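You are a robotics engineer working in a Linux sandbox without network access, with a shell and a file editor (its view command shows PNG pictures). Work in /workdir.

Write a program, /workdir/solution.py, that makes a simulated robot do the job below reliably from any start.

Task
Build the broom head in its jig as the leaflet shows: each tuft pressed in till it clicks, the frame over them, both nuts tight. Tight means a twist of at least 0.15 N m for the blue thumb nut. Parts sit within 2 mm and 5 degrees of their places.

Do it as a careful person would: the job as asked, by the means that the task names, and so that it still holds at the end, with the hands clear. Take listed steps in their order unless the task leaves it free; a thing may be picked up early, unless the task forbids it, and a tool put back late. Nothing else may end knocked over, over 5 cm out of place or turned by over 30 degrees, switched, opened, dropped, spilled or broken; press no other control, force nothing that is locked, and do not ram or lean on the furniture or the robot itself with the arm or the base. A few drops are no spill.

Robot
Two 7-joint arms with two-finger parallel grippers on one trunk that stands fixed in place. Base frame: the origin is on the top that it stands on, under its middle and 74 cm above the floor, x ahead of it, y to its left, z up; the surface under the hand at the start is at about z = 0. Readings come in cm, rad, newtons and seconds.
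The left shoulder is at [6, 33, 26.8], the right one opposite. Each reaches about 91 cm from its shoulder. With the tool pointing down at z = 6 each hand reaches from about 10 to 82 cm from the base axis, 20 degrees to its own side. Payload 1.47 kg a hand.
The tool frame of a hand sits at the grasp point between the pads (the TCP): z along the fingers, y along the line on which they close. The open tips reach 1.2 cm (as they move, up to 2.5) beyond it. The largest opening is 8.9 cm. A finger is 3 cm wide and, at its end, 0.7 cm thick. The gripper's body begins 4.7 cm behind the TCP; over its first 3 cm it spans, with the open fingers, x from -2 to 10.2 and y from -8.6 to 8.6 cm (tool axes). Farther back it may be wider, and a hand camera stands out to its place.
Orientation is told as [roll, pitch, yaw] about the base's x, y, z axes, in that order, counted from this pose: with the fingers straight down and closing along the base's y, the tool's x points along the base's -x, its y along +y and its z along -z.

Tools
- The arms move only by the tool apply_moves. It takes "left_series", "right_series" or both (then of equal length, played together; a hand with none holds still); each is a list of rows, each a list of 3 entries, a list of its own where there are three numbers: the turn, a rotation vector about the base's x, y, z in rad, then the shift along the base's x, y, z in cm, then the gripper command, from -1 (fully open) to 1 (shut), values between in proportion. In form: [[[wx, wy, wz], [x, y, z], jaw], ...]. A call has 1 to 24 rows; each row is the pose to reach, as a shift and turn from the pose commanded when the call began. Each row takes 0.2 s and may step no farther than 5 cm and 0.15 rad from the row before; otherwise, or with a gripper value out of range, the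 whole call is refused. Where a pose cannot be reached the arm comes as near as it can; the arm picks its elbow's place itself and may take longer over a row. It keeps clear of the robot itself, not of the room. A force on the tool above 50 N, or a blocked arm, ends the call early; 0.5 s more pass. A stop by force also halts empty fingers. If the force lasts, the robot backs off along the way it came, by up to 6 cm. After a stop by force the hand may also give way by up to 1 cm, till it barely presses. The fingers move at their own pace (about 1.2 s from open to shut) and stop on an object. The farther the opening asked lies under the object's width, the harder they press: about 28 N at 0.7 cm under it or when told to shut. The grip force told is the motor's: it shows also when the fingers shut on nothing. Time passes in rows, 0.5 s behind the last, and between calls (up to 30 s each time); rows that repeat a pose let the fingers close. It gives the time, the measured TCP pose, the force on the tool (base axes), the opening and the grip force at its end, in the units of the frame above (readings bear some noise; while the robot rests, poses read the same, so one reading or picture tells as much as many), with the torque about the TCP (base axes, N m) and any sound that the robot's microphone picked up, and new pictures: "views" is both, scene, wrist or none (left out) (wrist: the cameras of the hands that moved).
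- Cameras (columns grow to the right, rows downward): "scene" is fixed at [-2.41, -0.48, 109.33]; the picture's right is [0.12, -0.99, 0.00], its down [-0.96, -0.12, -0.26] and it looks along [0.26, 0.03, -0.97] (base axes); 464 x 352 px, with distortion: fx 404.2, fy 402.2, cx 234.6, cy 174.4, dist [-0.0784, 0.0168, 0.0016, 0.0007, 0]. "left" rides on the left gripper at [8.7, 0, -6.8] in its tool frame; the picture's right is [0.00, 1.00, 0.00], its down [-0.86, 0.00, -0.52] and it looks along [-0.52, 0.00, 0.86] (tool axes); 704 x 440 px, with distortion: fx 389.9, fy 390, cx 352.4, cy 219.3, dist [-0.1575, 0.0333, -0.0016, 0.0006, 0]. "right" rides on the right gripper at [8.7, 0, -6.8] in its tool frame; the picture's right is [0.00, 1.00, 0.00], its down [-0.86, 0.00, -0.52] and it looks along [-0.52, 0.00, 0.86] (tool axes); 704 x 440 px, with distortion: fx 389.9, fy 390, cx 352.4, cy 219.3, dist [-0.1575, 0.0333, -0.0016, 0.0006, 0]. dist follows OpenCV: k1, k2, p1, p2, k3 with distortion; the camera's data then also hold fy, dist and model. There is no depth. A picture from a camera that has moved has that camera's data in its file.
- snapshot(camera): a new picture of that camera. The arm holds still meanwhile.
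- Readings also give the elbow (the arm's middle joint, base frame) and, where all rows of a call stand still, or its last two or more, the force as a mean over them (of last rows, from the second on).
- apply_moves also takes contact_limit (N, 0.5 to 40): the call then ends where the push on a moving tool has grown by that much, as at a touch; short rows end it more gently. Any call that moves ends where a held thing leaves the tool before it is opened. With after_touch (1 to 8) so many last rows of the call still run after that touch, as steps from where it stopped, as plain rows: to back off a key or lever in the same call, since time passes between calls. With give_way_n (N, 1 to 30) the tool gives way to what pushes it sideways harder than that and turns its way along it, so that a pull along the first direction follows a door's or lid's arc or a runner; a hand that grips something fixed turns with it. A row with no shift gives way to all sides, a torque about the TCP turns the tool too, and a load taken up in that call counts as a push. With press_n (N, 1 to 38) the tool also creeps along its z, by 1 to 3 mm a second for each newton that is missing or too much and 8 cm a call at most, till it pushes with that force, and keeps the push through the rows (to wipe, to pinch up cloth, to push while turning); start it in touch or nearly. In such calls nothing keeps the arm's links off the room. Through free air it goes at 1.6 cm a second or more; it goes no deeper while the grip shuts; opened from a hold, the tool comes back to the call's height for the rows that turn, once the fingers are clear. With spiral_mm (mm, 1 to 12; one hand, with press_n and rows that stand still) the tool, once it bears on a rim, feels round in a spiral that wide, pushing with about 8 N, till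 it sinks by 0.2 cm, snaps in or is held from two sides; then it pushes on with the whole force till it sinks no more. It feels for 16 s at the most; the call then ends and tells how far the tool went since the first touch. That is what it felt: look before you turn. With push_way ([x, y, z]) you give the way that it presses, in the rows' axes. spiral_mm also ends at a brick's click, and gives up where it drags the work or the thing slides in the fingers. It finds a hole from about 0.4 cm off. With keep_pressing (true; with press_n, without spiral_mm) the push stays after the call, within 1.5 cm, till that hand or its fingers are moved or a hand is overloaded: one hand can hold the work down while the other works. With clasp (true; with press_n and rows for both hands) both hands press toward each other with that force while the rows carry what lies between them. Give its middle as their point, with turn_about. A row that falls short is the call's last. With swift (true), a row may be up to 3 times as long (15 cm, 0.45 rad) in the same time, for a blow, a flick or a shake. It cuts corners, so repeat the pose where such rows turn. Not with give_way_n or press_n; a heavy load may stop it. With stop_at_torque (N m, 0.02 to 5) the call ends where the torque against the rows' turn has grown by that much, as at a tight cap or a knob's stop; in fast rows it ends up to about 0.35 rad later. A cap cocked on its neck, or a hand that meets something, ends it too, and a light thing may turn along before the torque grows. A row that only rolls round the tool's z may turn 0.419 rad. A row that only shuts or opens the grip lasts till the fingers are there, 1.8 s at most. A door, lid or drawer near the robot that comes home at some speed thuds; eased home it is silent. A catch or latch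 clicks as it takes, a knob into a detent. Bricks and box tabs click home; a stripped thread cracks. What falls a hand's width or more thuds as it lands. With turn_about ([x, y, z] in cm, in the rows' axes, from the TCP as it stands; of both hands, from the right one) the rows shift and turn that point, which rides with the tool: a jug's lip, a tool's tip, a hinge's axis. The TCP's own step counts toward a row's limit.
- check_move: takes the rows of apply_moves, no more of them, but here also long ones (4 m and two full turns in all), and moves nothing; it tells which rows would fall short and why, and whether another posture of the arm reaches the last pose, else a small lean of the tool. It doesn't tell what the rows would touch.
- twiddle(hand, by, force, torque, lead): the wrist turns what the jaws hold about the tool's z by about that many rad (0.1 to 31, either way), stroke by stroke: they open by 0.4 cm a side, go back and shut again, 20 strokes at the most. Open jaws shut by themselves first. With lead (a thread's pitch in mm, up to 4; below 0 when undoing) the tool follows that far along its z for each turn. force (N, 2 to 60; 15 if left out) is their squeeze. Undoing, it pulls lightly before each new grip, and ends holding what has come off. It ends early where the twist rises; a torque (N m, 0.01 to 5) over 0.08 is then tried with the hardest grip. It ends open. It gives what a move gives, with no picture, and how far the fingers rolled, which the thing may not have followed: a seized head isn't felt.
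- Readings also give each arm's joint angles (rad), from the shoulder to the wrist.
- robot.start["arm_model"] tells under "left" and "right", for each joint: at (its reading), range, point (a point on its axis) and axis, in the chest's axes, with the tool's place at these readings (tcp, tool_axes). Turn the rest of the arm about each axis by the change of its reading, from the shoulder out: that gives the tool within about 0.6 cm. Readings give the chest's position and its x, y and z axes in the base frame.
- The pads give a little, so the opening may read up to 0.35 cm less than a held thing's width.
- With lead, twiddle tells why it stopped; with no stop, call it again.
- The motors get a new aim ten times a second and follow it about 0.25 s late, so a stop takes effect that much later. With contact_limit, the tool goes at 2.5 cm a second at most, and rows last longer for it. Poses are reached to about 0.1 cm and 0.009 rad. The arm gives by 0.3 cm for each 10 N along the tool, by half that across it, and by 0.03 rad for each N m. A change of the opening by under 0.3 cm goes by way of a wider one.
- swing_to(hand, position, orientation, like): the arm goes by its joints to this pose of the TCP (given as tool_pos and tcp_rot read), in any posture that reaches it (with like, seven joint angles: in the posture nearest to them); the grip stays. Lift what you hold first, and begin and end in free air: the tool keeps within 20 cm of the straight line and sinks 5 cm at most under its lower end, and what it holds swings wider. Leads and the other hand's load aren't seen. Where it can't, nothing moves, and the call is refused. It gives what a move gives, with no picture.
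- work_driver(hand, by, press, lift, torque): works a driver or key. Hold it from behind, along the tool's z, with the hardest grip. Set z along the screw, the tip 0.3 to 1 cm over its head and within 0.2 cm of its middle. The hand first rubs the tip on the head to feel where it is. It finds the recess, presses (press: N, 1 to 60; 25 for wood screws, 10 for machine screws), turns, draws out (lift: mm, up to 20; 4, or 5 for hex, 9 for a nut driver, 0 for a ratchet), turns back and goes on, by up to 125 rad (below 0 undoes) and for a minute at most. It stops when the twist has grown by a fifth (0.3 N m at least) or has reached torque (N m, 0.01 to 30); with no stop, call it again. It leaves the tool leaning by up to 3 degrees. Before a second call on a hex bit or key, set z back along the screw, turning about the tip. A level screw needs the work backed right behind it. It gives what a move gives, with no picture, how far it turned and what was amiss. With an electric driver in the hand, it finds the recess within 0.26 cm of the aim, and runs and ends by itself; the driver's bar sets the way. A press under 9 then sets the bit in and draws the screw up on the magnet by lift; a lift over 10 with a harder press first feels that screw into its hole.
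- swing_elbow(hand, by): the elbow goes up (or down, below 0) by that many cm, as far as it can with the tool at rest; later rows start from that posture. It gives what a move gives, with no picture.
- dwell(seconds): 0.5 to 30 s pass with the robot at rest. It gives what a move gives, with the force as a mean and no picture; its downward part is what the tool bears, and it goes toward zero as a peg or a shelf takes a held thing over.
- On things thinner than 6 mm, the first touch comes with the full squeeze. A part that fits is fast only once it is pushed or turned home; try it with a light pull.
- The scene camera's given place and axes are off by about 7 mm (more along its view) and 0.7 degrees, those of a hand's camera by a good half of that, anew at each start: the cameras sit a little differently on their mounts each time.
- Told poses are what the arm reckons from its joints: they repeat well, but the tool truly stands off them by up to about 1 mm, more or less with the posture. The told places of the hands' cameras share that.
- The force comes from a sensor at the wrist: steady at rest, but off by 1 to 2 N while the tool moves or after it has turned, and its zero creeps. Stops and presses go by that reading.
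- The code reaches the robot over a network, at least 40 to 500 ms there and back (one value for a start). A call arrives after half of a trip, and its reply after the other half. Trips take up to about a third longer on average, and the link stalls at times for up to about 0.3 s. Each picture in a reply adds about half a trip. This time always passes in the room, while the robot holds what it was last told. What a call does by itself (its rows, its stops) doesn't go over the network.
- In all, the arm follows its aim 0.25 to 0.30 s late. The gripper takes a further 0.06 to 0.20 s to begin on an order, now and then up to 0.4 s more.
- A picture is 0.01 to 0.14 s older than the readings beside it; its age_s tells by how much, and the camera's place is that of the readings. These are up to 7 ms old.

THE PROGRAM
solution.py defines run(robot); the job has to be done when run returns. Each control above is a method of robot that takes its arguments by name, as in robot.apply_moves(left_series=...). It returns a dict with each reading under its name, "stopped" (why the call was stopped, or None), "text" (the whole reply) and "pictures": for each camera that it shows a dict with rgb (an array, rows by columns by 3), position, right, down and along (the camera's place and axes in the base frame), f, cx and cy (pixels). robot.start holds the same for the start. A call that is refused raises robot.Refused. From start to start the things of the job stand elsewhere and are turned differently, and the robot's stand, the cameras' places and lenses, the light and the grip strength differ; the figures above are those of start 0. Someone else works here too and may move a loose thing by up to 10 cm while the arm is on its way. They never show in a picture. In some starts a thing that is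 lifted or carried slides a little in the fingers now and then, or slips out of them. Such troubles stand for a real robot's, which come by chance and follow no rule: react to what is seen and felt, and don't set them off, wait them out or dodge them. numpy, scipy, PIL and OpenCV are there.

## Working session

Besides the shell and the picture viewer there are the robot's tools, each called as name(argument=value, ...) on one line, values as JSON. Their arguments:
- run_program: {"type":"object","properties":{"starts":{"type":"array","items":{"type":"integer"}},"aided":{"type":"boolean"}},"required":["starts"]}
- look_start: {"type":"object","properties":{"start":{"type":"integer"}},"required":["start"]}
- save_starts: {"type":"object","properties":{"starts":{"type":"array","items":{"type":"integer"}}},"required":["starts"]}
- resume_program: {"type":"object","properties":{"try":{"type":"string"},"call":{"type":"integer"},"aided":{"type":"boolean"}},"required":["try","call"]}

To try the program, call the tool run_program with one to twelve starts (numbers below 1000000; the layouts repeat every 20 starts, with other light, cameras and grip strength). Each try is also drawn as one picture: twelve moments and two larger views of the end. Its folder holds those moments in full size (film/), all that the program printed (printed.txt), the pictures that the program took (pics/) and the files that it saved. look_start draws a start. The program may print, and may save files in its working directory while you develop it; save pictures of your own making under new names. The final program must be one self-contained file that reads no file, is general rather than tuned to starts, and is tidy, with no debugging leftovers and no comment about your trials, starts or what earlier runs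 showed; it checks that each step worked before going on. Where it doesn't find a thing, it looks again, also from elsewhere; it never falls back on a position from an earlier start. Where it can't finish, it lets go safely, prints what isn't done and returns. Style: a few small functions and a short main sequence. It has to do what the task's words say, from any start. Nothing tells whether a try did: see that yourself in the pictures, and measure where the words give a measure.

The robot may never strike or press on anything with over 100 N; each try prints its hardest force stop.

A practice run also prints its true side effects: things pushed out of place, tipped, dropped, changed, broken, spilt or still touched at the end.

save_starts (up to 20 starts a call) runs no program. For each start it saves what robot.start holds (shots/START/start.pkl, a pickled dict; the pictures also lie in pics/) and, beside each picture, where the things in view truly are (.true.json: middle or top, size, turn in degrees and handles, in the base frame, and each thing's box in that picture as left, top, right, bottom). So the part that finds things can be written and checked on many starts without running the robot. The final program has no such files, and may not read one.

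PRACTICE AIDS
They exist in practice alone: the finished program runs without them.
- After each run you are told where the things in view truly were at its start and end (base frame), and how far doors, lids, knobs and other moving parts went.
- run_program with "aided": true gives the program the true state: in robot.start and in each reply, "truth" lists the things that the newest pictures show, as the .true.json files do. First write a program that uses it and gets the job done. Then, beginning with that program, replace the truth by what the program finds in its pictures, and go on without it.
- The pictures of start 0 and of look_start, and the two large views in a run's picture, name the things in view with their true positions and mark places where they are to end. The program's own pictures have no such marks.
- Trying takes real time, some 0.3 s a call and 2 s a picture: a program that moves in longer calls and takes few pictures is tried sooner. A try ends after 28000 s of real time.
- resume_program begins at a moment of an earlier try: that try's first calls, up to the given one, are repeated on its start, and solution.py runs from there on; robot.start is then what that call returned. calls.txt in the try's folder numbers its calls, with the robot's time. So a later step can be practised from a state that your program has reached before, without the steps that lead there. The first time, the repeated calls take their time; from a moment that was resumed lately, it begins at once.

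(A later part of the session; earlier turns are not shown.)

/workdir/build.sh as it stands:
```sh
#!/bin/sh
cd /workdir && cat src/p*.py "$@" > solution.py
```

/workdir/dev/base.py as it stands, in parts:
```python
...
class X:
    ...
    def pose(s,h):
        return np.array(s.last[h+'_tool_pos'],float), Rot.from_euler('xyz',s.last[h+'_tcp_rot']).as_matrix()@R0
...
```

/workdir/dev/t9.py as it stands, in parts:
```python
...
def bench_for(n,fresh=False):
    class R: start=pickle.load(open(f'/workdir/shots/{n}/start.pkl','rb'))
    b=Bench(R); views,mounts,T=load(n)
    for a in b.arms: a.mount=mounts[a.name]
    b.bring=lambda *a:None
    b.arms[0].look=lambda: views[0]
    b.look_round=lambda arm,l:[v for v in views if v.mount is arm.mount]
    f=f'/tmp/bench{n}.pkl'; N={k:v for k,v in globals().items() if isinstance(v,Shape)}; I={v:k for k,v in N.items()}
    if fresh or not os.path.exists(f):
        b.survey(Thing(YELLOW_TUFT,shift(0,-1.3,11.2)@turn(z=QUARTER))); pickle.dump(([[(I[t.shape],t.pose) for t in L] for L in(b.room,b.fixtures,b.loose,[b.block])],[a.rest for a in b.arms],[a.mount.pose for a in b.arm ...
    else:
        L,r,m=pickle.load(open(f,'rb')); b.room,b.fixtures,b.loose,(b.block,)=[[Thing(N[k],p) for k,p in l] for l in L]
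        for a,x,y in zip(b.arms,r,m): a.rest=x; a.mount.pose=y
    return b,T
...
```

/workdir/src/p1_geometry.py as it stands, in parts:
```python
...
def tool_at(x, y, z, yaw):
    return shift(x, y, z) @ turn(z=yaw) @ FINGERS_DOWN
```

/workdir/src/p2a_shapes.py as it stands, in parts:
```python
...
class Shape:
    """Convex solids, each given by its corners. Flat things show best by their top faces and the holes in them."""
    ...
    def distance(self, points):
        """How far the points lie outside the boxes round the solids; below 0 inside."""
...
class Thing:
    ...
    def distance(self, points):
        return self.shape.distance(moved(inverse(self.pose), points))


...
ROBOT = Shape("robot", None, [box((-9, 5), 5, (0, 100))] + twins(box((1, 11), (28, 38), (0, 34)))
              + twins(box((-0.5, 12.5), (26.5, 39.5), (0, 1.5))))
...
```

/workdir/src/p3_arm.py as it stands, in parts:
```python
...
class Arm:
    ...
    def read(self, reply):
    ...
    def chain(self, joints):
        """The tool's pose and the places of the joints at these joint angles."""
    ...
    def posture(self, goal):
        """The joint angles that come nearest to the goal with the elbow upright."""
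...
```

run_program(starts=[1,16,15,19], aided=true)

```text
start 1: the program ran to its end; ended at 2090 s after 1450 calls; force stops 0; side effects: none; picture: runs/013_start1/film.png
truly, at the start (base frame, cm): white clamp frame middle [30.0, 5.0, 3.4], turned -90.0 degrees; black bristle tuft middle [33.8, 37.9, 5.2], turned 23.0 degrees; black bristle tuft middle [21.7, 24.8, 4.3], turned 124.0 degrees; black bristle tuft middle [43.5, 48.2, 4.3], turned 126.0 degrees; black bristle tuft middle [21.7, 40.7, 4.3], turned -100.0 degrees; yellow bristle tuft middle [52.2, -18.9, 4.3], turned -137.0 degrees; yellow bristle tuft middle [29.1, -39.1, 4.3], turned -105.0 degrees; yellow bristle tuft middle [52.7, -27.8, 4.3], turned 55.0 degrees; yellow bristle tuft middle [43.9, -26.5, 5.2], turned -81.0 degrees; blue thumb nut middle [43.3, 28.1, 1.9], turned 134.0 degrees; blue thumb nut middle [21.7, -1.4, 1.0], turned -158.0 degrees; red broom block middle [39.5, 5.0, 6.7], turned -90.0 degrees; yellow tuft board middle [37.5, -25.5, 1.0], turned -90.0 degrees; broom jig middle [35.5, 5.0, 3.4], turned -90.0 degrees; broom head leaflet middle [62.6, 10.3, 13.3], turned -96.0 degrees; black tuft board middle [37.5, 35.5, 1.0], turned -90.0 degrees
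truly, at the end (base frame, cm): white clamp frame middle [39.5, 5.0, 8.9], turned -90.0 degrees; black bristle tuft middle [39.5, -4.1, 11.2], turned -90.0 degrees; black bristle tuft middle [39.5, 11.5, 11.2], turned -91.0 degrees; black bristle tuft middle [39.5, -1.5, 11.2], turned -90.0 degrees; black bristle tuft middle [39.6, 14.1, 11.2], turned 89.0 degrees; yellow bristle tuft middle [39.5, 1.1, 11.2], turned -90.0 degrees; yellow bristle tuft middle [39.5, 8.9, 11.2], turned -90.0 degrees; yellow bristle tuft middle [39.5, 6.3, 11.2], turned 90.0 degrees; yellow bristle tuft middle [39.5, 3.7, 11.2], turned 90.0 degrees; blue thumb nut middle [39.5, -9.2, 10.5], turned -177.0 degrees; blue thumb nut middle [39.6, 19.2, 10.5], turned -21.0 degrees; orange t-shirt middle [41.1, 67.9, 3.5], its own corners (two of the hem, then the upper outer ends) [[38.3, 64.5, 0.6], [39.4, 70.3, 0.5], [37.9, 76.5, 0.5], [44.8, 63.1, 0.5]], the middle of its top edge [42.7, 73.5, 2.6], 20% lying open; blue washing tub middle [40.0, 68.0, 3.5], turned -90.0 degrees; dish cloth middle [11.6, 69.4, 0.0], its own corners [[-1.1, 82.4, 0.1], [-1.6, 57.5, 0.1], [23.7, 56.8, 0.1], [24.1, 81.7, 0.1]], 100% lying open; black tuft board middle [37.5, 35.5, 1.0], turned -90.0 degrees; yellow tuft board middle [37.5, -25.5, 1.0], turned -90.0 degrees
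Trouble with a black tuft: it does not click
Trouble with a black tuft: the right hand did not get there. 
Trouble with a black tuft: the right arm refused a move: it found no way there; nothing moved
Trouble with a black tuft: it does not go in
Trouble with a black tuft: it does not click
The broom head is built.

start 16: the program ran to its end; ended at 881 s after 608 calls; force stops 0; side effects: none; picture: runs/013_start16/film.png
truly, at the start (base frame, cm): white clamp frame middle [30.0, 5.0, 3.4], turned -90.0 degrees; black bristle tuft middle [20.6, 23.2, 4.3], turned 53.0 degrees; black bristle tuft middle [45.3, 24.9, 4.3], turned -113.0 degrees; black bristle tuft middle [22.3, 40.2, 4.3], turned 40.0 degrees; black bristle tuft middle [39.9, 46.3, 4.3], turned 111.0 degrees; yellow bristle tuft middle [22.3, -22.0, 4.3], turned -77.0 degrees; yellow bristle tuft middle [32.9, -19.9, 5.2], turned 9.0 degrees; yellow bristle tuft middle [51.3, -24.5, 4.3], turned -145.0 degrees; yellow bristle tuft middle [41.5, -15.3, 4.3], turned -47.0 degrees; blue thumb nut middle [21.6, 29.3, 1.0], turned -45.0 degrees; blue thumb nut middle [42.5, -37.7, 1.0], turned 9.0 degrees; red broom block middle [39.5, 5.0, 6.7], turned -90.0 degrees; broom jig middle [35.5, 5.0, 3.4], turned -90.0 degrees; broom head leaflet middle [61.0, 2.1, 13.3], turned -89.0 degrees; black tuft board middle [37.5, 35.5, 1.0], turned -90.0 degrees; yellow tuft board middle [37.5, -25.5, 1.0], turned -90.0 degrees
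truly, at the end (base frame, cm): white clamp frame middle [30.0, 5.0, 3.4], turned -90.0 degrees; black bristle tuft middle [20.6, 23.2, 4.3], turned 53.0 degrees; black bristle tuft middle [45.3, 24.9, 4.3], turned -113.0 degrees; black bristle tuft middle [22.3, 40.2, 4.3], turned 40.0 degrees; black bristle tuft middle [39.9, 46.3, 4.3], turned 111.0 degrees; yellow bristle tuft middle [22.3, -22.0, 4.3], turned -77.0 degrees; yellow bristle tuft middle [39.5, 3.7, 11.2], turned 90.0 degrees; yellow bristle tuft middle [39.5, 6.3, 11.2], turned 91.0 degrees; yellow bristle tuft middle [39.5, 1.1, 11.2], turned -90.0 degrees; blue thumb nut middle [21.6, 29.3, 1.0], turned -45.0 degrees; blue thumb nut middle [42.5, -37.7, 1.0], turned 9.0 degrees; orange t-shirt middle [41.1, 67.9, 3.5], its own corners (two of the hem, then the upper outer ends) [[38.3, 64.5, 0.6], [39.4, 70.3, 0.5], [37.9, 76.5, 0.5], [44.8, 63.1, 0.5]], the middle of its top edge [42.7, 73.5, 2.6], 20% lying open; blue washing tub middle [40.0, 68.0, 3.5], turned -90.0 degrees; dish cloth middle [11.6, 69.4, 0.0], its own corners [[-1.1, 82.4, 0.1], [-1.6, 57.5, 0.1], [23.7, 56.8, 0.1], [24.1, 81.7, 0.1]], 100% lying open; black tuft board middle [37.5, 35.5, 1.0], turned -90.0 degrees; yellow tuft board middle [37.5, -25.5, 1.0], turned -90.0 degrees
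Trouble with a yellow tuft: the left hand did not get there. 
Trouble with a yellow tuft: the left hand did not get there. 
Trouble with a yellow tuft: the left hand did not get there. 
Trouble with a yellow tuft: the left hand did not get there. 
Trouble with a yellow tuft: the left hand did not get there. 
Trouble with a yellow tuft: the left hand did not get there. 
Trouble with a yellow tuft: the left hand did not get there. 
Not fitted: yellow tuft, black tuft, black tuft, black tuft, black tuft, clamp frame, thumb nut, thumb nut

start 15: the program ran to its end; ended at 2199 s after 1317 calls; force stops 0; side effects: none; picture: runs/013_start15/film.png
truly, at the start (base frame, cm): white clamp frame middle [30.0, -5.0, 3.4], turned -90.0 degrees; black bristle tuft middle [39.5, 31.9, 5.2], turned -109.0 degrees; black bristle tuft middle [53.0, 23.5, 4.3], turned -147.0 degrees; black bristle tuft middle [39.7, 15.3, 4.3], turned -57.0 degrees; black bristle tuft middle [19.0, 13.1, 4.3], turned 67.0 degrees; yellow bristle tuft middle [35.6, -48.3, 4.3], turned -18.0 degrees; yellow bristle tuft middle [27.6, -27.6, 5.2], turned 27.0 degrees; yellow bristle tuft middle [49.5, -40.1, 4.3], turned -122.0 degrees; yellow bristle tuft middle [35.6, -29.2, 5.2], turned -168.0 degrees; blue thumb nut middle [23.9, 19.4, 1.0], turned -152.0 degrees; blue thumb nut middle [22.3, -29.6, 1.0], turned 142.0 degrees; yellow tuft board middle [37.5, -35.5, 1.0], turned -90.0 degrees; red broom block middle [39.5, -5.0, 6.7], turned -90.0 degrees; broom jig middle [35.5, -5.0, 3.4], turned -90.0 degrees; broom head leaflet middle [63.9, -8.0, 13.3], turned -93.0 degrees
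truly, at the end (base frame, cm): white clamp frame middle [39.4, -4.9, 8.9], turned -90.0 degrees; black bristle tuft middle [39.4, -11.5, 11.2], turned 90.0 degrees; black bristle tuft middle [39.5, 4.1, 11.2], turned -90.0 degrees; black bristle tuft middle [39.5, 1.5, 11.2], turned -90.0 degrees; black bristle tuft middle [39.4, -14.1, 11.2], turned 90.0 degrees; yellow bristle tuft middle [39.5, -6.3, 11.2], turned -90.0 degrees; yellow bristle tuft middle [39.5, -1.1, 11.2], turned 90.0 degrees; yellow bristle tuft middle [39.5, -3.7, 11.2], turned 90.0 degrees; yellow bristle tuft middle [39.4, -8.9, 11.2], turned 90.0 degrees; blue thumb nut middle [39.5, 9.2, 10.5], turned -180.0 degrees; blue thumb nut middle [39.4, -19.2, 10.5], turned -98.0 degrees; blue washing tub middle [40.0, 58.0, 3.5], turned -90.0 degrees; yellow tuft board middle [37.5, -35.5, 1.0], turned -90.0 degrees; black tuft board middle [37.5, 25.5, 1.0], turned -90.0 degrees
Trouble with a black tuft: it does not click
Trouble with a thumb nut: the left arm refused a move: it found no way there; nothing moved
Trouble with a thumb nut: the left hand did not get there. 
Trouble with a thumb nut: the left hand did not get there. 
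Trouble with a thumb nut: the left arm refused a move: it found no way there; nothing moved
Trouble with a thumb nut: the left hand did not get there. 
The broom head is built.

start 19: the program ran to its end; ended at 923 s after 590 calls; force stops 0; side effects: none; picture: runs/013_start19/film.png
truly, at the start (base frame, cm): white clamp frame middle [25.0, 0.0, 3.4], turned -90.0 degrees; black bristle tuft middle [17.2, 24.6, 4.3], turned 154.0 degrees; black bristle tuft middle [30.5, 20.9, 4.3], turned -19.0 degrees; black bristle tuft middle [41.1, 26.8, 5.2], turned 150.0 degrees; black bristle tuft middle [46.8, 28.0, 4.3], turned 115.0 degrees; yellow bristle tuft middle [17.7, -26.9, 4.3], turned -27.0 degrees; yellow bristle tuft middle [41.1, -32.8, 5.2], turned -108.0 degrees; yellow bristle tuft middle [47.7, -24.7, 4.3], turned 19.0 degrees; yellow bristle tuft middle [34.7, -31.4, 5.2], turned -28.0 degrees; blue thumb nut middle [39.5, 20.5, 1.0], turned -143.0 degrees; blue thumb nut middle [39.0, -19.7, 1.0], turned -129.0 degrees; red broom block middle [34.5, 0.0, 6.7], turned -90.0 degrees; yellow tuft board middle [32.5, -30.5, 1.0], turned -90.0 degrees; broom head leaflet middle [59.3, 3.1, 13.3], turned -91.0 degrees; broom jig middle [30.5, 0.0, 3.4], turned -90.0 degrees; black tuft board middle [32.5, 30.5, 1.0], turned -90.0 degrees
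truly, at the end (base frame, cm): white clamp frame middle [25.0, 0.0, 3.4], turned -90.0 degrees; black bristle tuft middle [17.2, 24.6, 4.3], turned 154.0 degrees; black bristle tuft middle [30.5, 20.9, 4.3], turned -19.0 degrees; black bristle tuft middle [41.1, 26.8, 5.2], turned 150.0 degrees; black bristle tuft middle [46.8, 28.0, 4.3], turned 115.0 degrees; yellow bristle tuft middle [34.5, 1.3, 11.2], turned -90.0 degrees; yellow bristle tuft middle [34.5, -1.3, 11.2], turned 90.0 degrees; yellow bristle tuft middle [34.5, -3.9, 11.2], turned -90.0 degrees; blue thumb nut middle [39.5, 20.5, 1.0], turned -143.0 degrees; orange t-shirt middle [36.1, 62.9, 3.5], its own corners (two of the hem, then the upper outer ends) [[33.3, 59.5, 0.6], [34.4, 65.3, 0.5], [32.9, 71.5, 0.5], [39.8, 58.1, 0.5]], the middle of its top edge [37.7, 68.5, 2.6], 20% lying open; blue washing tub middle [35.0, 63.0, 3.5], turned -90.0 degrees; dish cloth middle [6.6, 64.4, 0.0], its own corners [[-6.2, 77.4, 0.1], [-6.6, 52.5, 0.1], [18.6, 51.8, 0.1], [19.1, 76.7, 0.1]], 100% lying open; yellow tuft board middle [32.5, -30.5, 1.0], turned -90.0 degrees; black tuft board middle [32.5, 30.5, 1.0], turned -90.0 degrees
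Trouble with a yellow tuft: the left arm refused a move: it found no way there; nothing moved
Trouble with a yellow tuft: the left arm refused a move: it found no way there; nothing moved
Trouble with a yellow tuft: the left arm refused a move: it found no way there; nothing moved
Trouble with a yellow tuft: the left arm refused a move: it found no way there; nothing moved
Trouble with a yellow tuft: the left arm refused a move: it found no way there; nothing moved
Trouble with a yellow tuft: the left arm refused a move: it found no way there; nothing moved
Trouble with a yellow tuft: the left arm refused a move: it found no way there; nothing moved
Not fitted: yellow tuft, black tuft, black tuft, black tuft, black tuft, clamp frame, thumb nut, thumb nut
```

```bash
cd /workdir; grep -v "stroke\|^ *[0-9]* *[0-9]*         " runs/013_start1/log.txt | sed 's/  */ /g; s/stopped in row//; s/the force on the tool changed/F/' | cut -c1-190 | head -120
```

```text
 6 9 MOUNT 0 yellow tuft [ 0. -1.3 11.2]
 78 96 SURVEY v1-17 block [39.49 4.99] err [-0.01 -0.01 -6.7 ] tilt 0/0 dyaw -0 loose 11 mounted 0
 78 96 take right yellow tuft [ 43.89 -26.52 5.2 ] tilt 0 tool 0 effort 1.0 room 1.8
 89 133 taken v18 [0.84] moved [0. 0. 0.] w 2.44 err [-0.03 -0.22 0.03] tilt 1/0 dyaw 0
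 94 142 hold v19 [0.74, 0.72, 0.34, 0.11, 0.11, 0.73, 0.19, 0.6] d [ 0.08 -0.01 0.01] [-0. 0.2 0. ] err [0.02 0.11 0.02] tilt 1/0 dyaw -0
 94 142 head 0.89 [0.02 0.01] -0.03 err [ 0.01 0. -
 99 147 hold v20 [0.72, 0.72, 0.73, 0.15, 0.11, 0.57, 0.65, 0.54] d [ 0.02 -0. 0. ] [-0.1 0.3 0. ] err [-0.02 0.1 -0.01] tilt 0/1 dyaw -0
 99 147 head 0.82 [-0. -0.02] -0.13 err [ 0.01 -0.02 -
 103 153 touch (1.0, 9) z 12.64>11.58 xy [-0.02 0.05] F [-0.1 0.2 0. ] err [ 0.01 0.04 -0.02] tilt 1/0 dyaw -0
 104 156 . r snap  10 (right hand): F by as much as was asked; the commanded pose now lies on the row's line, as far along as [39.52, 3.19, 15.0] [-0.5, 0.2, 0.4]
 104 156 touch (np.float64(0.9770991231628464), 10) z 11.58>11.20 xy [0.05 0.09] F [-0.5 0.2 0.4] err [ 0.06 0.13 -0. ] tilt 0/0 dyaw -0
 106 159 -> True err [ 0.01 -0.02 0. ] tilt 0/0 dyaw -0 tw [-0.01, 0.0]
 106 159 MOUNT 1 yellow tuft [ 0. 1.3 11.2]
 106 159 take right yellow tuft [ 52.67 -27.85 4.3 ] tilt 0 tool 0 effort 1.6 room 1.8
 118 178 taken v21 [0.83] moved [0. 0. 0.] w 2.44 err [ 0. -0.06 0.05] tilt 0/0 dyaw -1
 123 186 hold v22 [0.81, 0.76, 0.33, 0.12, 0.14, 0.55, 0.66, 0.51] d [-0.02 -0. 0. ] [ 0. 0.8 -0. ] err [-0.02 -0.04 -0. ] tilt 1/1 dyaw -1
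 123 186 head 0.86 [ 0.02 -0.04] -0.06 err [ 0.02 -0.06 -
 128 190 hold v23 [0.76, 0.25, 0.21, 0.14, 0.0, 0.58, 0.77, 0.5] d [-0.04 0.02 0. ] [-0. 0.7 -0. ] err [ 0.04 -0.11 0.01] tilt 1/1 dyaw -1
 128 190 head 0.85 [ 0.02 -0.03] -0.00 err [ 0.05 -0.1 -
 132 197 touch (1.0, 9) z 12.68>11.58 xy [-0.02 0. ] F [-0.3 0.2 -0.1] err [ 0.05 -0.07 -0.02] tilt 1/0 dyaw 0
 133 200 . r snap  10 (right hand): F by as much as was asked; the commanded pose now lies on the row's line, as far along as [39.56, 7.01, 15.01] [0.0, -0.3, 0.4]
 133 200 touch (np.float64(0.9831863620308464), 10) z 11.58>11.22 xy [0.01 0.03] F [ 0. -0.3 0.4] err [ 0.06 -0.14 0.02] tilt 1/0 dyaw 0
 135 203 -> True err [ 0.05 -0.1 0. ] tilt 0/0 dyaw -0 tw [-0.01, 0.0]
 135 203 MOUNT 2 yellow tuft [ 0. -3.9 11.2]
 135 203 take right yellow tuft [ 52.2 -18.95 4.3 ] tilt 0 tool 0 effort 1.6 room 1.8
 147 222 taken v24 [0.84] moved [0. 0. 0.] w 2.44 err [-0. 0.02 -0.06] tilt 0/0 dyaw -0
 152 229 hold v25 [0.76, 0.21, 0.46, 0.14, 0.14, 0.59, 0.71, 0.49] d [-0.08 0.01 -0. ] [-0. 0.2 0.1] err [-0.03 0.09 -0.06] tilt 0/0 dyaw 0
 152 229 head 0.9 [-0.05 0.13] 0.05 err [-0. 0.03 -
 157 234 hold v26 [0.74, 0.21, 0.4, 0.1, 0.0, 0.52, 0.75, 0.5] d [-0.05 0.02 0. ] [-0. 0.5 0. ] err [-0.07 0.09 -0.08] tilt 1/0 dyaw 0
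 157 234 head 0.82 [ 0. -0.01] 0.09 err [ 0. 0.02 -
 161 240 touch (1.0, 9) z 12.59>11.63 xy [-0.04 -0.05] F [-0.1 0.1 -0.3] err [-0.02 0.11 -0.07] tilt 1/0 dyaw 0
 162 243 . r snap [39.56, 0.42, 14.94] [-0.9, -1.0, 8.4]
 162 243 touch (np.float64(1.0323121862283302), 10) z 11.63>11.15 xy [0.05 0.08] F [-0.9 -1. 8.4] err [-0.08 0.09 -0.05] tilt 1/0 dyaw 0
 164 246 -> True err [0.01 0.02 0. ] tilt 0/0 dyaw 0 tw [-0.01, 0.0]
 164 246 MOUNT 3 yellow tuft [ 0. 3.9 11.2]
 164 246 take right yellow tuft [ 29.06 -39.07 4.3 ] tilt 0 tool 0 effort 1.7 room 1.8
 176 265 taken v27 [0.84] moved [0. 0. 0.] w 2.44 err [0.01 0.03 0.02] tilt 1/0 dyaw 0
 181 273 hold v28 [0.8, 0.25, 0.75, 0.11, 0.16, 0.27, 0.81, 0.48] d [-0.11 0.08 -0. ] [-0.1 0.2 -0. ] err [ 0.03 -0.06 -0.04] tilt 0/0 dyaw 0
 181 273 head 0.89 [ 0.06 -0.07] -0.05 err [ 0.06 -0.04 -
 186 278 hold v29 [0.77, 0.78, 0.19, 0.12, 0.0, 0.59, 0.77, 0.48] d [-0.03 -0.01 0.01] [0. 1.1 0. ] err [ 0.02 -0.08 0.06] tilt 0/1 dyaw 0
 186 278 head 0.84 [-0.01 0.02] -0.09 err [ 0.05 -0.03 -
 190 284 touch (1.0, 9) z 12.67>11.63 xy [0.05 0.04] F [ 0.6 -0.1 0.2] err [ 0.04 -0.04 0.03] tilt 1/0 dyaw -0
 191 287 . r snap  11 (right hand): F by as much as was asked; the commanded pose now lies on the row's line, as far along as [39.52, 9.68, 15.0] [-0.4, -0.8, 0.6]
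 191 287 touch (np.float64(1.0324476909239615), 10) z 11.63>11.21 xy [0.03 0.02] F [-0.4 -0.8 0.6] err [ 0.07 -0.12 0.01] tilt 1/0 dyaw -0
 193 290 -> True err [ 0.06 -0.03 0. ] tilt 0/0 dyaw -0 tw [-0.01, 0.0]
 193 290 MOUNT 4 black tuft [ 0. -6.5 11.2]
 193 290 take left black tuft [43.59 48.26 4.3 ] tilt 0 tool 0 effort 1.3 room 1.8
 207 314 taken v30 [0.65] moved [0. 0. 0.] w 2.44 err [-0. 0.03 -0.01] tilt 1/0 dyaw -0
 212 322 hold v31 [0.76, 0.38, 0.75, 0.21, 0.21, 0.3, 0.65, 0.58] d [-0.02 -0.11 -0. ] [ 0.3 -0.2 -0. ] err [ 0.08 -0.07 -0.05] tilt 1/0 dyaw -1
 212 322 head 0.77 [ 0. -0.18] 0.04 err [ 0.06 -0.21 -
 217 327 hold v32 [0.66, 0.59, 0.61, 0.31, 0.36, 0.55, 0.54, 0.51] d [ 0.05 0.04 -0. ] [0.1 0. 0. ] err [ 0.02 -0.01 -0.05] tilt 1/0 dyaw -1
 217 327 head 0.85 [-0.03 0.18] 0.12 err [ 0.02 -0.02 -
 221 333 touch (1.0, 9) z 12.63>11.69 xy [ 0.02 -0.04] F [-0.6 -0.1 -0.4] err [ 0. -0.11 -0.01] tilt 1/0 dyaw 0
 222 336 . l snap  11 (left hand): F by as much as was asked; the commanded pose now lies on the row's line, as far along as t [39.48, -2.1, 15.0] [0.1, -1.6, 0.3]
 222 336 touch (np.float64(1.089952793237153), 10) z 11.69>11.20 xy [ 0.06 -0.03] F [ 0.1 -1.6 0.3] err [ 0.07 -0.14 0. ] tilt 0/1 dyaw 0
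 224 339 -> True err [ 0.04 -0.02 0. ] tilt 0/0 dyaw 0 tw [-0.01, 0.0]
 224 339 MOUNT 5 black tuft [ 0. -9.1 11.2]
 224 339 take left black tuft [33.84 37.9 5.2 ] tilt 0 tool 0 effort 1.5 room 1.8
 236 355 taken v33 [0.66] moved [0. 0. 0.] w 2.44 err [ 0.02 0. -0.05] tilt 0/0 dyaw -1
 241 361 hold v34 [0.68, 0.32, 0.67, 0.04, 0.24, 0.64, 0.67, 0.49] d [-0.02 0.01 -0.01] [-0. -0.6 -0. ] err [ 0.03 0. -0.05] tilt 0/1 dyaw -1
 241 361 head 0.86 [-0.02 -0.39] -0.17 err [ 0. -0.41 -
 246 366 hold v35 [0.46, 0.46, 0.32, 0.13, 0.0, 0.48, 0.52, 0.38] d [-0.2 0.01 0.11] [-0. 5.9 -0. ] err [ 0.05 0.2 -0.09] tilt 0/6 dyaw -0
 246 366 head 0.84 [-0. 0.08] -0.12 err [ 0. -0.33 -
 250 373 touch (1.0, 9) z 12.60>11.57 xy [0.02 0.04] F [-0.4 0.3 0.4] err [-0.06 0.14 -0.13] tilt 6/0 dyaw -0
 251 376 . l None  10 (left hand): F by as much as was asked; the commanded pose now lies on the row's line, as far along as t [39.51, -5.62, 14.95] [0.1, 0.0, 0.9]
 251 376 touch (np.float64(0.971572084059796), 10) z 11.57>11.14 xy [ 0.06 -0.08] F [0.1 0. 0.9] err [ 0. 0.07 -0.16] tilt 7/0 dyaw -0
 252 378 touch (np.float64(0.5367958643321508), 18) z 11.14>11.12 xy [-0. 0.01] F [-1.5 1.1 8.8] err [-0. 0.07 -0.18] tilt 7/0 dyaw 0
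 252 378 TROUBLE v35 [0.84] <run_path>.Trouble: it does not click ['mount', 'press']
 321 463 head 0.68 [-0.03 0.33] -0.04 err [-0.03 0. -
 321 463 SURVEY v36-51 block [39.47 5. ] err [-0.03 0. -6.7 ] tilt 0/0 dyaw -0 loose 6 mounted 5
 321 463 take right black tuft [39.51 -4.13 11.32] tilt 0 tool 0 effort 2.2 room 1.8
 332 497 taken v52 [0.68] moved [0. 0. 0.] w 2.44 err [ 0.01 -0.07 0.04] tilt 0/0 dyaw 0
 333 500 . r snap  8 (right hand): F by as much as was asked; the commanded pose now lies on the row's line, as far along as t [39.52, -4.75, 15.01] [-0.3, -0.1, 0.4]
 333 500 touch (np.float64(0.738264602374468), 10) z 11.34>11.21 xy [0.04 0.01] F [-0.3 -0.1 0.4] err [ 0.05 -0.06 0.01] tilt 0/0 dyaw 0
 335 503 -> True err [-0.04 0. 0. ] tilt 0/0 dyaw -0 tw [0.01, 0.0]
 335 503 MOUNT 6 black tuft [ 0. 6.5 11.2]
 335 503 take right black tuft [21.68 24.83 4.3 ] tilt 0 tool 0 effort 2.4 room 1.8
 339 511 TROUBLE v52 [] <run_path>.Trouble: the right hand did not get there. ['mount', 'fetch', 'take', 'bring', 'travel']
 410 601 head 0.77 [0.04 0.03] 0.01 err [ 0. 0.03 -
 410 601 SURVEY v53-68 block [39.5 5.03] err [ 0. 0.03 -6.7 ] tilt 0/0 dyaw 0 loose 5 mounted 6
 410 601 take right black tuft [21.68 24.83 4.3 ] tilt 0 tool 0 effort 2.6 room 1.8
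 412 618 TROUBLE v68 [] <run_path>.Trouble: the right arm refused a move: it found no way there; nothing moved ['mount', 'fetch', 'take', 'bring', 'travel', 'order']
 477 699 head 0.77 [ 0. -0.01] -0.03 err [ 0.01 0.02 -
 477 699 SURVEY v69-83 block [39.51 5.02] err [ 0.01 0.02 -6.7 ] tilt 0/0 dyaw -0 loose 5 mounted 6
 477 699 take right black tuft [21.7 24.81 4.3 ] tilt 0 tool 0 effort 5.4 room 1.8
 488 736 taken v84 [0.69] moved [0. 0. 0.] w 2.44 err [-0.02 0.03 0. ] tilt 0/0 dyaw -0
 493 744 hold v85 [0.79, 0.26, 0.78, 0.29, 0.37, 0.58, 0.75, 0.67] d [-0.03 0.03 0.01] [-0. 0.2 -0. ] err [ 0. -0.08 -0.04] tilt 0/0 dyaw -0
 493 744 head 0.8 [-0. 0.24] -0.07 err [ 0.01 0.26 -
 498 748 hold v86 [0.61, 0.64, 0.65, 0.19, 0.41, 0.59, 0.61, 0.5] d [-0.02 0.01 -0. ] [-0. -0.2 -0. ] err [ 0.01 -0.09 -0.03] tilt 0/0 dyaw -0
 498 748 head 0.77 [-0.01 -0.13] -0.14 err [-0. 0.14 -
 502 755 . r None  11 (right hand): F by as much as was asked; the commanded pose now lies on the row's line, as far along as [39.6, 12.26, 15.91] [-0.1, -0.6, 0.4]
 502 755 touch (1.0, 9) z 12.55>12.10 xy [ 0.07 -0.08] F [-0.1 -0.6 0.4] err [ 0.13 -0.1 0. ] tilt 1/0 dyaw -0
 508 760 hold v87 [0.66, 0.58, 0.66, 0.23, 0.49, 0.39, 0.57, 0.54] d [-0.01 -0.06 -0.01] [ 0.1 -0.9 0. ] err [ 0.05 -0.09 -0.05] tilt 1/1 dyaw -0
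 508 760 head 0.8 [ 0.02 -0.04] -0.07 err [ 0.02 0. -
 512 766 . r None  11 (right hand): F by as much as was asked; the commanded pose now lies on the row's line, as far along as [39.57, 12.16, 15.87] [-0.2, -0.4, 0.6]
 512 766 touch (1.0, 9) z 12.58>12.07 xy [0.01 0. ] F [-0.2 -0.4 0.6] err [-0.01 -0.07 -0.03] tilt 0/1 dyaw -1
 518 771 hold v88 [0.63, 0.49, 0.48, 0.52, 0.5, 0.39, 0.54, 0.34] d [-0.02 -0.02 -0.01] [ 0.2 -0.7 -0. ] err [ 0.03 -0.11 -0.04] tilt 1/1 dyaw 0
 518 771 head 0.83 [-0. -0.04] -0.12 err [ 0.02 -0.04 -
 522 778 . r None  11 (right hand): F by as much as was asked; the commanded pose now lies on the row's line, as far along as [39.62, 12.25, 15.88] [-0.1, -2.0, 0.1]
 522 778 touch (1.0, 9) z 12.63>12.09 xy [ 0.06 -0.03] F [-0.1 -2. 0.1] err [-0.01 0.04 -0.01] tilt 1/1 dyaw 0
 528 782 hold v89 [0.62, 0.42, 0.46, 0.13, 0.38, 0.4, 0.58, 0.34] d [-0.05 0.05 -0.01] [ 0.1 -0.4 0. ] err [ 0.01 -0.12 -0.03] tilt 1/1 dyaw 0
 528 782 head 0.84 [ 0.02 -0.01] -0.16 err [ 0.04 -0.05 -
 532 789 touch (1.0, 9) z 12.69>11.57 xy [-0.02 0. ] F [-0.2 0.3 -0.1] err [ 0.07 -0.06 -0.03] tilt 1/0 dyaw -0
 533 791 . r snap [39.53, 12.07, 14.97] [-0.1, -0.6, 7.3]
 533 791 touch (np.float64(0.9678752907218321), 10) z 11.57>11.17 xy [0.02 0.04] F [-0.1 -0.6 7.3] err [ 0.09 -0.02 -0.03] tilt 0/0 dyaw -0
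 535 795 -> True err [0.06 0.05 0. ] tilt 0/0 dyaw -0 tw [0.02, 0.0]
 535 795 MOUNT 7 black tuft [ 0. 9.1 11.2]
 535 795 take left black tuft [21.79 40.73 4.3 ] tilt 0 tool 30 effort 2.7 room 1.8
 549 818 taken v90 [0.68] moved [ 0.43 -0.14 0. ] w 2.25 err [ 0.52 -0.07 -0.05] tilt 0/0 dyaw 0
 549 818 set_down [52.65 40.25 4.3 ]
 554 828 hold v91 [0.2, 0.18, 0.39, 0.22, 0.41, 0.18, 0.41, 0.19] d [-0.96 -0.05 0.04] [-0. -2.8 -0.1] err [ 0.42 -0.06 -0.46] tilt 1/3 dyaw -0
 558 835 . l None  13 (left hand): F by as much as was asked; the commanded pose now lies on the row's line, as far along as t [51.65, 40.37, 7.4] [-0.3, -0.6, 1.6]
 558 835 touch (1.3, 3) z 5.11>3.90 xy [0.05 0.02] F [-0.3 -0.6 1.6] err [ 0.42 -0.01 -0.4 ] tilt 3/1 dyaw -0
 560 838 set [52.72 40.29 3.9 ] err [ 0.62 -0.01 -0.4 ] tilt 0/0 dyaw -0
 560 838 take left black tuft [52.72 40.29 3.9 ] tilt 0 tool 0 effort 1.6 room 1.8
 572 855 taken v92 [0.72] moved [-0.61 -0.15 0. ] w 2.44 err [ 0.01 -0.16 -0.38] tilt 0/0 dyaw -1
 577 862 hold v93 [0.54, 0.16, 0.54, 0.07, 0.12, 0.15, 0.53, 0.48] d [-0.08 -0.02 -0. ] [ 0. -0. -0.] err [ 0.04 -0.2 -0.35] tilt 0/0 dyaw -1
 577 862 head 0.83 [0.02 0.41] 0.01 err [ 0.06 0.47 -
 582 867 hold v94 [0.51, 0.56, 0.44, 0.07, 0.0, 0.38, 0.54, 0.41] d [-0.13 0.09 0.01] [-0.1 1.4 -0. ] err [ 0.06 -0.36 -0.4 ] tilt 1/2 dyaw -0
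 582 867 head 0.84 [ 0.04 -0.12] 0.27 err [ 0.1 0.35 -
```

```bash
cd /workdir && cat > lg.sh <<'E'
#!/bin/sh
# lg.sh run pattern
grep -E "$2" runs/$1/log.txt | sed 's/  */ /g; s/stopped in row//; s/the force on the tool changed.*along as t\?/F/; s/<run_path>.Trouble: //; s/np.float64//' | cut -c1-${3:-170}
E
chmod +x lg.sh; ./lg.sh 013_start16 "take |TROUBLE" | tail -14 | head -6;  ./lg.sh 013_start15 "take |TROUBLE" | tail -13; sed -n 337,342p runs/013_start1/calls.txt | cut -c1-400; ./lg.sh 013_start1 "." | sed -n '/MOUNT 8/,$p' | grep -v "^ *[0-9]* [0-9]* \(thumb\|clamp\)" | awk '!/stroke/ || (n++%6==0)'
```

```text
 164 236 take left yellow tuft [ 22.35 -21.97 4.3 ] tilt 0 tool 0 effort 2.3 room 1.8
 170 250 TROUBLE v26 [] the left hand did not get there. ['mount', 'fetch', 'take', 'bring', 'travel']
 238 329 take left yellow tuft [ 22.31 -22.03 4.3 ] tilt 0 tool 0 effort 5.3 room 1.8
 243 356 TROUBLE v42 [] the left hand did not get there. ['mount', 'fetch', 'take', 'bring', 'travel']
 311 435 take left yellow tuft [ 22.28 -22. 4.3 ] tilt 0 tool 0 effort 8.3 room 1.8
 316 461 TROUBLE v58 [] the left hand did not get there. ['mount', 'fetch', 'take', 'bring', 'travel']
 630 1013 take right clamp frame [29.97 -5.03 3.4 ] tilt 0 tool 0 effort 5.2 room 0.9
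 667 1084 take right thumb nut [23.84 19.35 1. ] tilt 0 tool 0 effort 3.6 room 1.8
 811 1337 take left thumb nut [ 22.31 -29.68 1. ] tilt 0 tool 0 effort 4.0 room 1.8
 816 1345 TROUBLE v99 [] the left arm refused a move: it found no way there; nothing moved ['mount', 'fetch', 'take', 'bring', 'travel', 'order']
 879 1438 take left thumb nut [ 22.3 -29.69 1. ] tilt 0 tool 0 effort 4.0 room 1.8
 884 1462 TROUBLE v114 [] the left hand did not get there. ['mount', 'fetch', 'take', 'bring', 'travel']
 952 1558 take left thumb nut [ 22.32 -29.67 1. ] tilt 0 tool 0 effort 4.0 room 1.8
 957 1584 TROUBLE v130 [] the left hand did not get there. ['mount', 'fetch', 'take', 'bring', 'travel']
1026 1684 take left thumb nut [ 22.3 -29.68 1. ] tilt 0 tool 0 effort 4.1 room 1.8
1030 1701 TROUBLE v146 [] the left arm refused a move: it found no way there; nothing moved ['mount', 'fetch', 'take', 'bring', 'travel', 'order']
1097 1799 take left thumb nut [ 22.31 -29.67 1. ] tilt 0 tool 0 effort 4.0 room 1.8
1102 1822 TROUBLE v162 [] the left hand did not get there. ['mount', 'fetch', 'take', 'bring', 'travel']
1167 1916 take left thumb nut [ 22.3 -29.69 1. ] tilt 0 tool 0 effort 4.0 room 1.8
337 505.7 s apply_moves
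338 508.3 s swing_to
339 511.0 s apply_moves
340 512.1 s apply_moves
341 513.9 s apply_moves
342 515.1 s apply_moves
1063 1485 MOUNT 8 clamp frame [0. 0. 8.9]
1130 1569 head 0.66 [-0.02 -0.38] -0.04 err [-0.04 -0.05 -
1130 1569 SURVEY v161-176 block [39.56 5.05] err [-0.04 -0.05 -6.7 ] tilt 0/0 dyaw -0 loose 3 mounted 8
1130 1569 take left clamp frame [30.03 5. 3.4 ] tilt 0 tool 0 effort 4.9 room 0.9
1143 1606 taken v177 [0.91] moved [0. 0. 0.] w 4.6 err [ 0. 0.07 -0.02] tilt 0/0 dyaw -0
1148 1611 hold v178 [0.87, 0.87, 0.62, 0.47, 0.54, 0.87, 0.87, 0.57] d [ 0. 0.04 -0.02] [-0. 0. 0.1] err [0.03 0.07 0.01] tilt 0/0 dyaw -0
1153 1616 hold v179 [0.96, 0.96, 0.74, 0.96, 0.7, 0.96, 0.96, 0.64] d [-0. 0.03 0.01] [ 0. -0.1 0. ] err [ 0.09 0.02 -0.04] tilt 0/0 dyaw -0
1157 1622 touch (1.0, 4) z 16.63>15.51 xy [ 0.01 -0.05] F [-0.2 0.3 0. ] err [0.06 0.03 0.01] tilt 0/0 dyaw -0
1162 1628 hold v180 [0.77, 0.77, 0.77, 0.77, 0.78, 0.77, 0.77, 0.81] d [-0. -0.03 0. ] [ 0. -0. 0.] err [ 0.06 -0.01 -0.05] tilt 0/0 dyaw -0
1166 1635 touch (1.0, 4) z 12.10>11.05 xy [-0.02 0.05] F [ 0. -0.3 -1. ] err [ 0.04 -0.04 -0.05] tilt 0/0 dyaw -0
1167 1639 . l None  18 (left hand): F [39.56, 5.04, 10.89] [-0.5, 0.0, 0.5]
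1167 1639 touch ((2.645713422596618), 6) z 11.05>8.90 xy [ 0.08 -0.02] F [-0.5 0. 0.5] err [ 0.01 0.04 -0. ] tilt 0/0 dyaw -0
1169 1642 -> True err [ 0.06 -0.05 0. ] tilt 0/0 dyaw -0 tw [-0.01, 0.01]
1169 1642 MOUNT 9 thumb nut [ 0. 14.2 10.5]
1169 1642 take left thumb nut [21.7 -1.45 1. ] tilt 0 tool 0 effort 2.2 room 1.8
1181 1664 taken v181 [0.85] moved [0. 0. 0.] w 2.6 err [ 0.01 -0.02 0.01] tilt 0/1 dyaw 23
1186 1673 hold v182 [0.51, 0.44, 0.51, 0.39, 0.38, 0.51, 0.38, 0.24] d [0.05 0.02 0. ] [ 0. -0.9 0. ] err [ 0.05 0.01 -0.04] tilt 1/1 dyaw 33
1186 1673 head 0.71 [0.05 0.05] 0.19 err [ 0.01 -0. -
1189 1676 hold v183 [0.49, 0.47, 0.5, 0.36, 0.39, 0.2, 0.4, 0.21] d [ 0. -0.02 0. ] [ 0. -0.3 -0. ] err [ 0.07 -0.01 0.01] tilt 2/0 dyaw 33
1189 1676 head 0.33 [-0.01 0.02] 0.29 err [ 0. 0.02 -
1193 1682 touch (1.0, 4) z 12.38>11.29 xy [-0.05 -0.03] F [ 0.4 -0.9 -1.8] err [ 0. 0.06 -0.01] tilt 0/0 dyaw 33
1193 1682 stroke tw 0.02 F [ 0.4 -0.9 -1.8] w 2.56 j7 2.00 err [ 0.03 0.12 -0.8 ] tilt 0/0 dyaw 33
1217 1724 stroke tw 0.02 F [-1. 0.2 2.8] w 2.52 j7 1.19 err [ 0.03 0.12 -0.6 ] tilt 0/0 dyaw 35
1241 1763 stroke tw -0.01 F [ 0.3 -0.1 0.1] w 2.52 j7 1.21 err [-0.07 0.02 -0.4 ] tilt 0/0 dyaw 36
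1265 1804 stroke tw 0.01 F [ 2.7 1. -0.4] w 2.48 j7 1.20 err [ 0.03 0.12 -0.3 ] tilt 0/0 dyaw 39
1289 1844 stroke tw 0.03 F [0.6 0. 2.7] w 2.44 j7 1.19 err [ 0.03 0.02 -0.1 ] tilt 0/0 dyaw 41
1297 1856 . l None  3 (left hand): the torque grew by the amount asked; the commanded pose is now the measured one [39.54, 19.26, 12.33] [0.5, -0.9, 0.0]
1304 1863 -> True err [0.03 0.02 0. ] tilt 0/0 dyaw -24 tw [0.0, 0.01]
1304 1863 MOUNT 10 thumb nut [ 0. -14.2 10.5]
1304 1863 take left thumb nut [43.33 28.11 1.9 ] tilt 0 tool 0 effort 3.3 room 1.8
1316 1880 taken v184 [0.85] moved [0. 0. 0.] w 2.52 err [ 0.01 -0.05 0.07] tilt 0/0 dyaw 8
1321 1888 hold v185 [0.45, 0.47, 0.44, 0.35, 0.37, 0.48, 0.03, 0.34] d [0.19 0.01 0.01] [-0. 1.6 0. ] err [-0.02 -0.14 0.04] tilt 0/2 dyaw 9
1321 1888 head 0.83 [-0.06 -0.12] -0.57 err [ 0.04 -0.1 -
1326 1892 hold v186 [0.48, 0.47, 0.45, 0.37, 0.35, 0.45, 0.49, 0.26] d [-0.02 0.01 -0. ] [0. 0.6 0. ] err [-0.02 -0.13 0.05] tilt 1/1 dyaw 8
1326 1892 head 0.82 [ 0. -0.02] -0.58 err [ 0.04 -0.12 -
1330 1898 touch (1.0, 4) z 12.42>11.38 xy [0.12 0.02] F [ 1. -0.3 -0.4] err [ 0.04 -0.17 0.08] tilt 0/0 dyaw 7
1346 1925 stroke tw 0.03 F [1.5 2.8 2.2] w 2.48 j7 -1.43 err [-0. -0.02 -0.7 ] tilt 0/0 dyaw 7
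1370 1965 stroke tw 0.03 F [-0.2 1.9 2.7] w 2.52 j7 -1.43 err [-0. -0.02 -0.5 ] tilt 0/0 dyaw 7
1394 2005 stroke tw 0.00 F [-0.2 0.4 0.5] w 2.52 j7 -1.42 err [-0. -0.02 -0.3 ] tilt 0/0 dyaw 8
1418 2045 stroke tw -0.02 F [-0.3 -0.3 -0.3] w 2.52 j7 -1.43 err [-0.1 -0.02 -0.1 ] tilt 0/0 dyaw 9
1434 2071 . l None  3 (left hand): the torque grew by the amount asked; the commanded pose is now the measured one [39.42, -9.3, 12.28] [0.1, 0.4, 0.8]
1447 2084 -> True err [-0.1 -0.02 0. ] tilt 0/0 dyaw 41 tw [0.0, 0.01]
```

View /workdir/runs/013_start1/film.png

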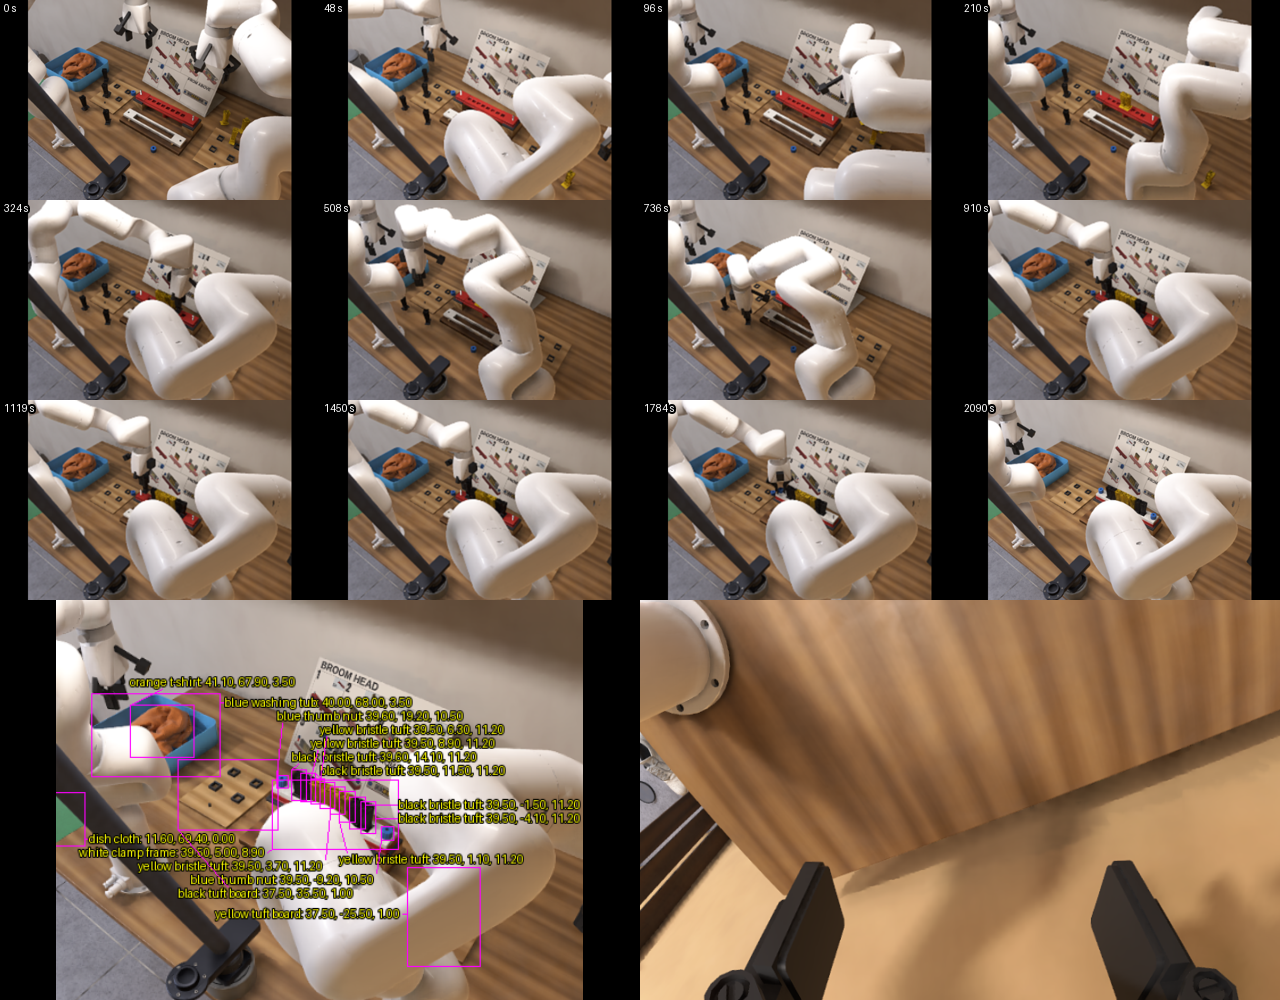

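```bash
cd /workdir && cat > /tmp/q.py <<'E'
__name__='x'
exec(open('/workdir/dev/t9.py').read())
def skel(arm,pose):
    r,j=arm.chain(arm.posture(pose)); P=np.vstack([arm.shoulder*[1,1,0],j,pose[:3,3]])
    return np.vstack([np.linspace(a,b,8) for a,b in zip(P,P[1:])])
for n,k,xy,z,res in((1,1,(21.68,24.83),14,'marg'),(15,1,(23.84,19.35),3,'ok'),(15,0,(22.3,-29.7),9,'fail'),(16,0,(22.3,-22),14,'fail'),(19,0,(17.7,-26.9),14,'ref'),(1,0,(21.7,-1.45),3,'ok')):
    b,T=bench_for(n); a,o=b.arms[k],b.arms[1-k]; O=skel(o,o.rest)
    for zz in(27,z):
        S=skel(a,tool_at(*xy,zz,2)); D=np.linalg.norm(S[:,None]-O,axis=2); i,j=np.unravel_index(D.argmin(),D.shape)
        post=Shape('',None,ROBOT.solids[:1]).distance(S)
        print(n,res,zz,'%.1f'%D.min(),S[i],O[j],'post %.1f'%post.min(),S[post.argmin()])
print(np.array(b.arms[0].model['point']),np.array(b.arms[0].model['range']))
E
python3 /tmp/q.py; ./lg.sh 013_start15 "." | sed -n '/^1167/,$p' | grep -v stroke; grep -h -o '"text.*' runs/013_start16/pics/*.json | head -2; ls runs/013_start16 | grep -v pkl;  ls runs/013_start16/film
```

```text
1167 1916 head 0.94 [ 0. -0.02] 0.12 
1167 1916 SURVEY v163-177 block [39.36 -5.04] loose 1 mounted 10
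1167 1916 thumb nut [ 22.3 -29.69 1. ] err [-0. -0.09 0. ] tilt 0/0 dyaw 22
1167 1916 take left thumb nut [ 22.3 -29.69 1. ] tilt 0 tool 0 effort 4.0 room 1.8
1180 1955 taken v178 [0.83] moved [0. 0. 0.] w 2.61 err [-0.12 -0.07 0.04] tilt 0/0 dyaw 22
1185 1963 hold v179 [0.49, 0.47, 0.48, 0.4, 0.39, 0.49, 0.09, 0.3] d [0.21 0.06 0.01] [-0. 0.3 -0. ] err [-0.08 -0.03 -0.03] tilt 0/1 dyaw 22
1185 1963 head 0.84 [-0. 0.07] 0.16 err [-0.04 0.03 -
1190 1969 hold v180 [0.42, 0.42, 0.4, 0.33, 0.29, 0.42, 0.02, 0.18] d [-0. 0.01 0. ] [-0. -0.3 0. ] err [-0.1 -0.08 -0.03] tilt 0/1 dyaw 21
1190 1969 head 0.8 [ 0.01 -0.01] 0.12 err [-0.04 0.02 -
1194 1976 touch (1.0, 4) z 12.33>11.34 xy [-0.01 0.02] F [ 0. -1.1 -0.1] err [-0.07 -0.08 0.04] tilt 0/0 dyaw 21
1298 2174 . l None  3 (left hand): the torque grew by the amount asked; the commanded pose is now the measured one [39.43, -19.17, 12.29] [0.0, 0.7, 0.4]
1314 2193 -> True err [-0.01 0.02 0. ] tilt 0/0 dyaw -37 tw [0.01, 0.0]
calls.txt
film
film.png
log.txt
pics
printed.txt
solution.py
00_0s.png
01_33s.png
02_57s.png
03_91s.png
04_154s.png
05_217s.png
06_271s.png
07_387s.png
08_532s.png
09_695s.png
10_772s.png
11_881s.pngTraceback (most recent call last):
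  File "/tmp/q.py", line 7, in <module>
    b,T=bench_for(n); a,o=b.arms[k],b.arms[1-k]; O=skel(o,o.rest)
        ~~~~~~~~~^^^
  File "<string>", line 14, in bench_for
KeyError: 'sh'
```

```bash
cd /workdir && sed -i 's/if isinstance(v,Shape)}; I=/if isinstance(v,Shape) and k.isupper()}; I=/; s/Thing(N\[k\],p)/Thing(N.get(k,NUT),p)/' dev/t9.py && python3 /tmp/q.py
```

```text
1 marg 27 17.7 [21.68 24.83 27.  ] [ 5.98 32.99 26.8 ] post 8.3 [13.12 -6.71 51.25]
1 marg 14 17.7 [21.68 24.83 26.83] [ 5.98 32.99 26.8 ] post 8.5 [13.45 -5.48 46.57]
15 ok 27 22.5 [23.84 19.35 27.  ] [ 5.99 33.   26.8 ] post 10.1 [14.92 -6.8  52.86]
15 ok 3 22.5 [23.84 19.35 11.56] [ 5.99 33.   11.49] post 10.1 [14.96 -6.7  42.92]
15 fail 27 16.6 [ 22.3 -29.7  27. ] [  5.99 -33.    26.8 ] post 8.0 [12.9   6.44 47.08]
15 fail 9 16.6 [ 22.3  -29.7   15.42] [  5.99 -33.    15.31] post 8.2 [13.19  5.32 43.08]
16 fail 27 19.7 [ 22.3 -22.   27. ] [  6.   -33.01  26.79] post 9.1 [13.02  9.32 52.41]
16 fail 14 19.7 [ 22.3  -22.    26.84] [  6.   -33.01  26.79] post 8.9 [13.49  7.74 47.66]
19 ref 27 13.2 [ 17.7 -26.9  27. ] [  5.97 -33.01  26.8 ] post 6.4 [11.42  5.15 50.65]
19 ref 14 13.2 [ 17.7  -26.9   26.84] [  5.97 -33.01  26.8 ] post 6.6 [11.63  4.09 46.03]
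1 ok 27 34.8 [21.7  -1.45 33.42] [  1.91 -30.13  33.52] post 12.5 [16.48  9.98 52.33]
1 ok 3 35.3 [21.7  -1.45 11.56] [  5.98 -33.01  11.49] post 12.6 [15.98 11.1  35.58]
[[ 6.   33.    0.  ]
 [ 6.   33.    0.  ]
 [-0.24 43.92 26.47]
 [ 3.63 41.04 28.56]
 [30.31 20.05 37.52]
 [30.31 20.05 37.52]
 [36.11 15.13 27.82]] [[-3.05  3.05]
 [-2.02  2.06]
 [-3.05  3.05]
 [-0.05  3.16]
 [-3.05  3.05]
 [-1.66  3.11]
 [-3.05  3.05]]
```

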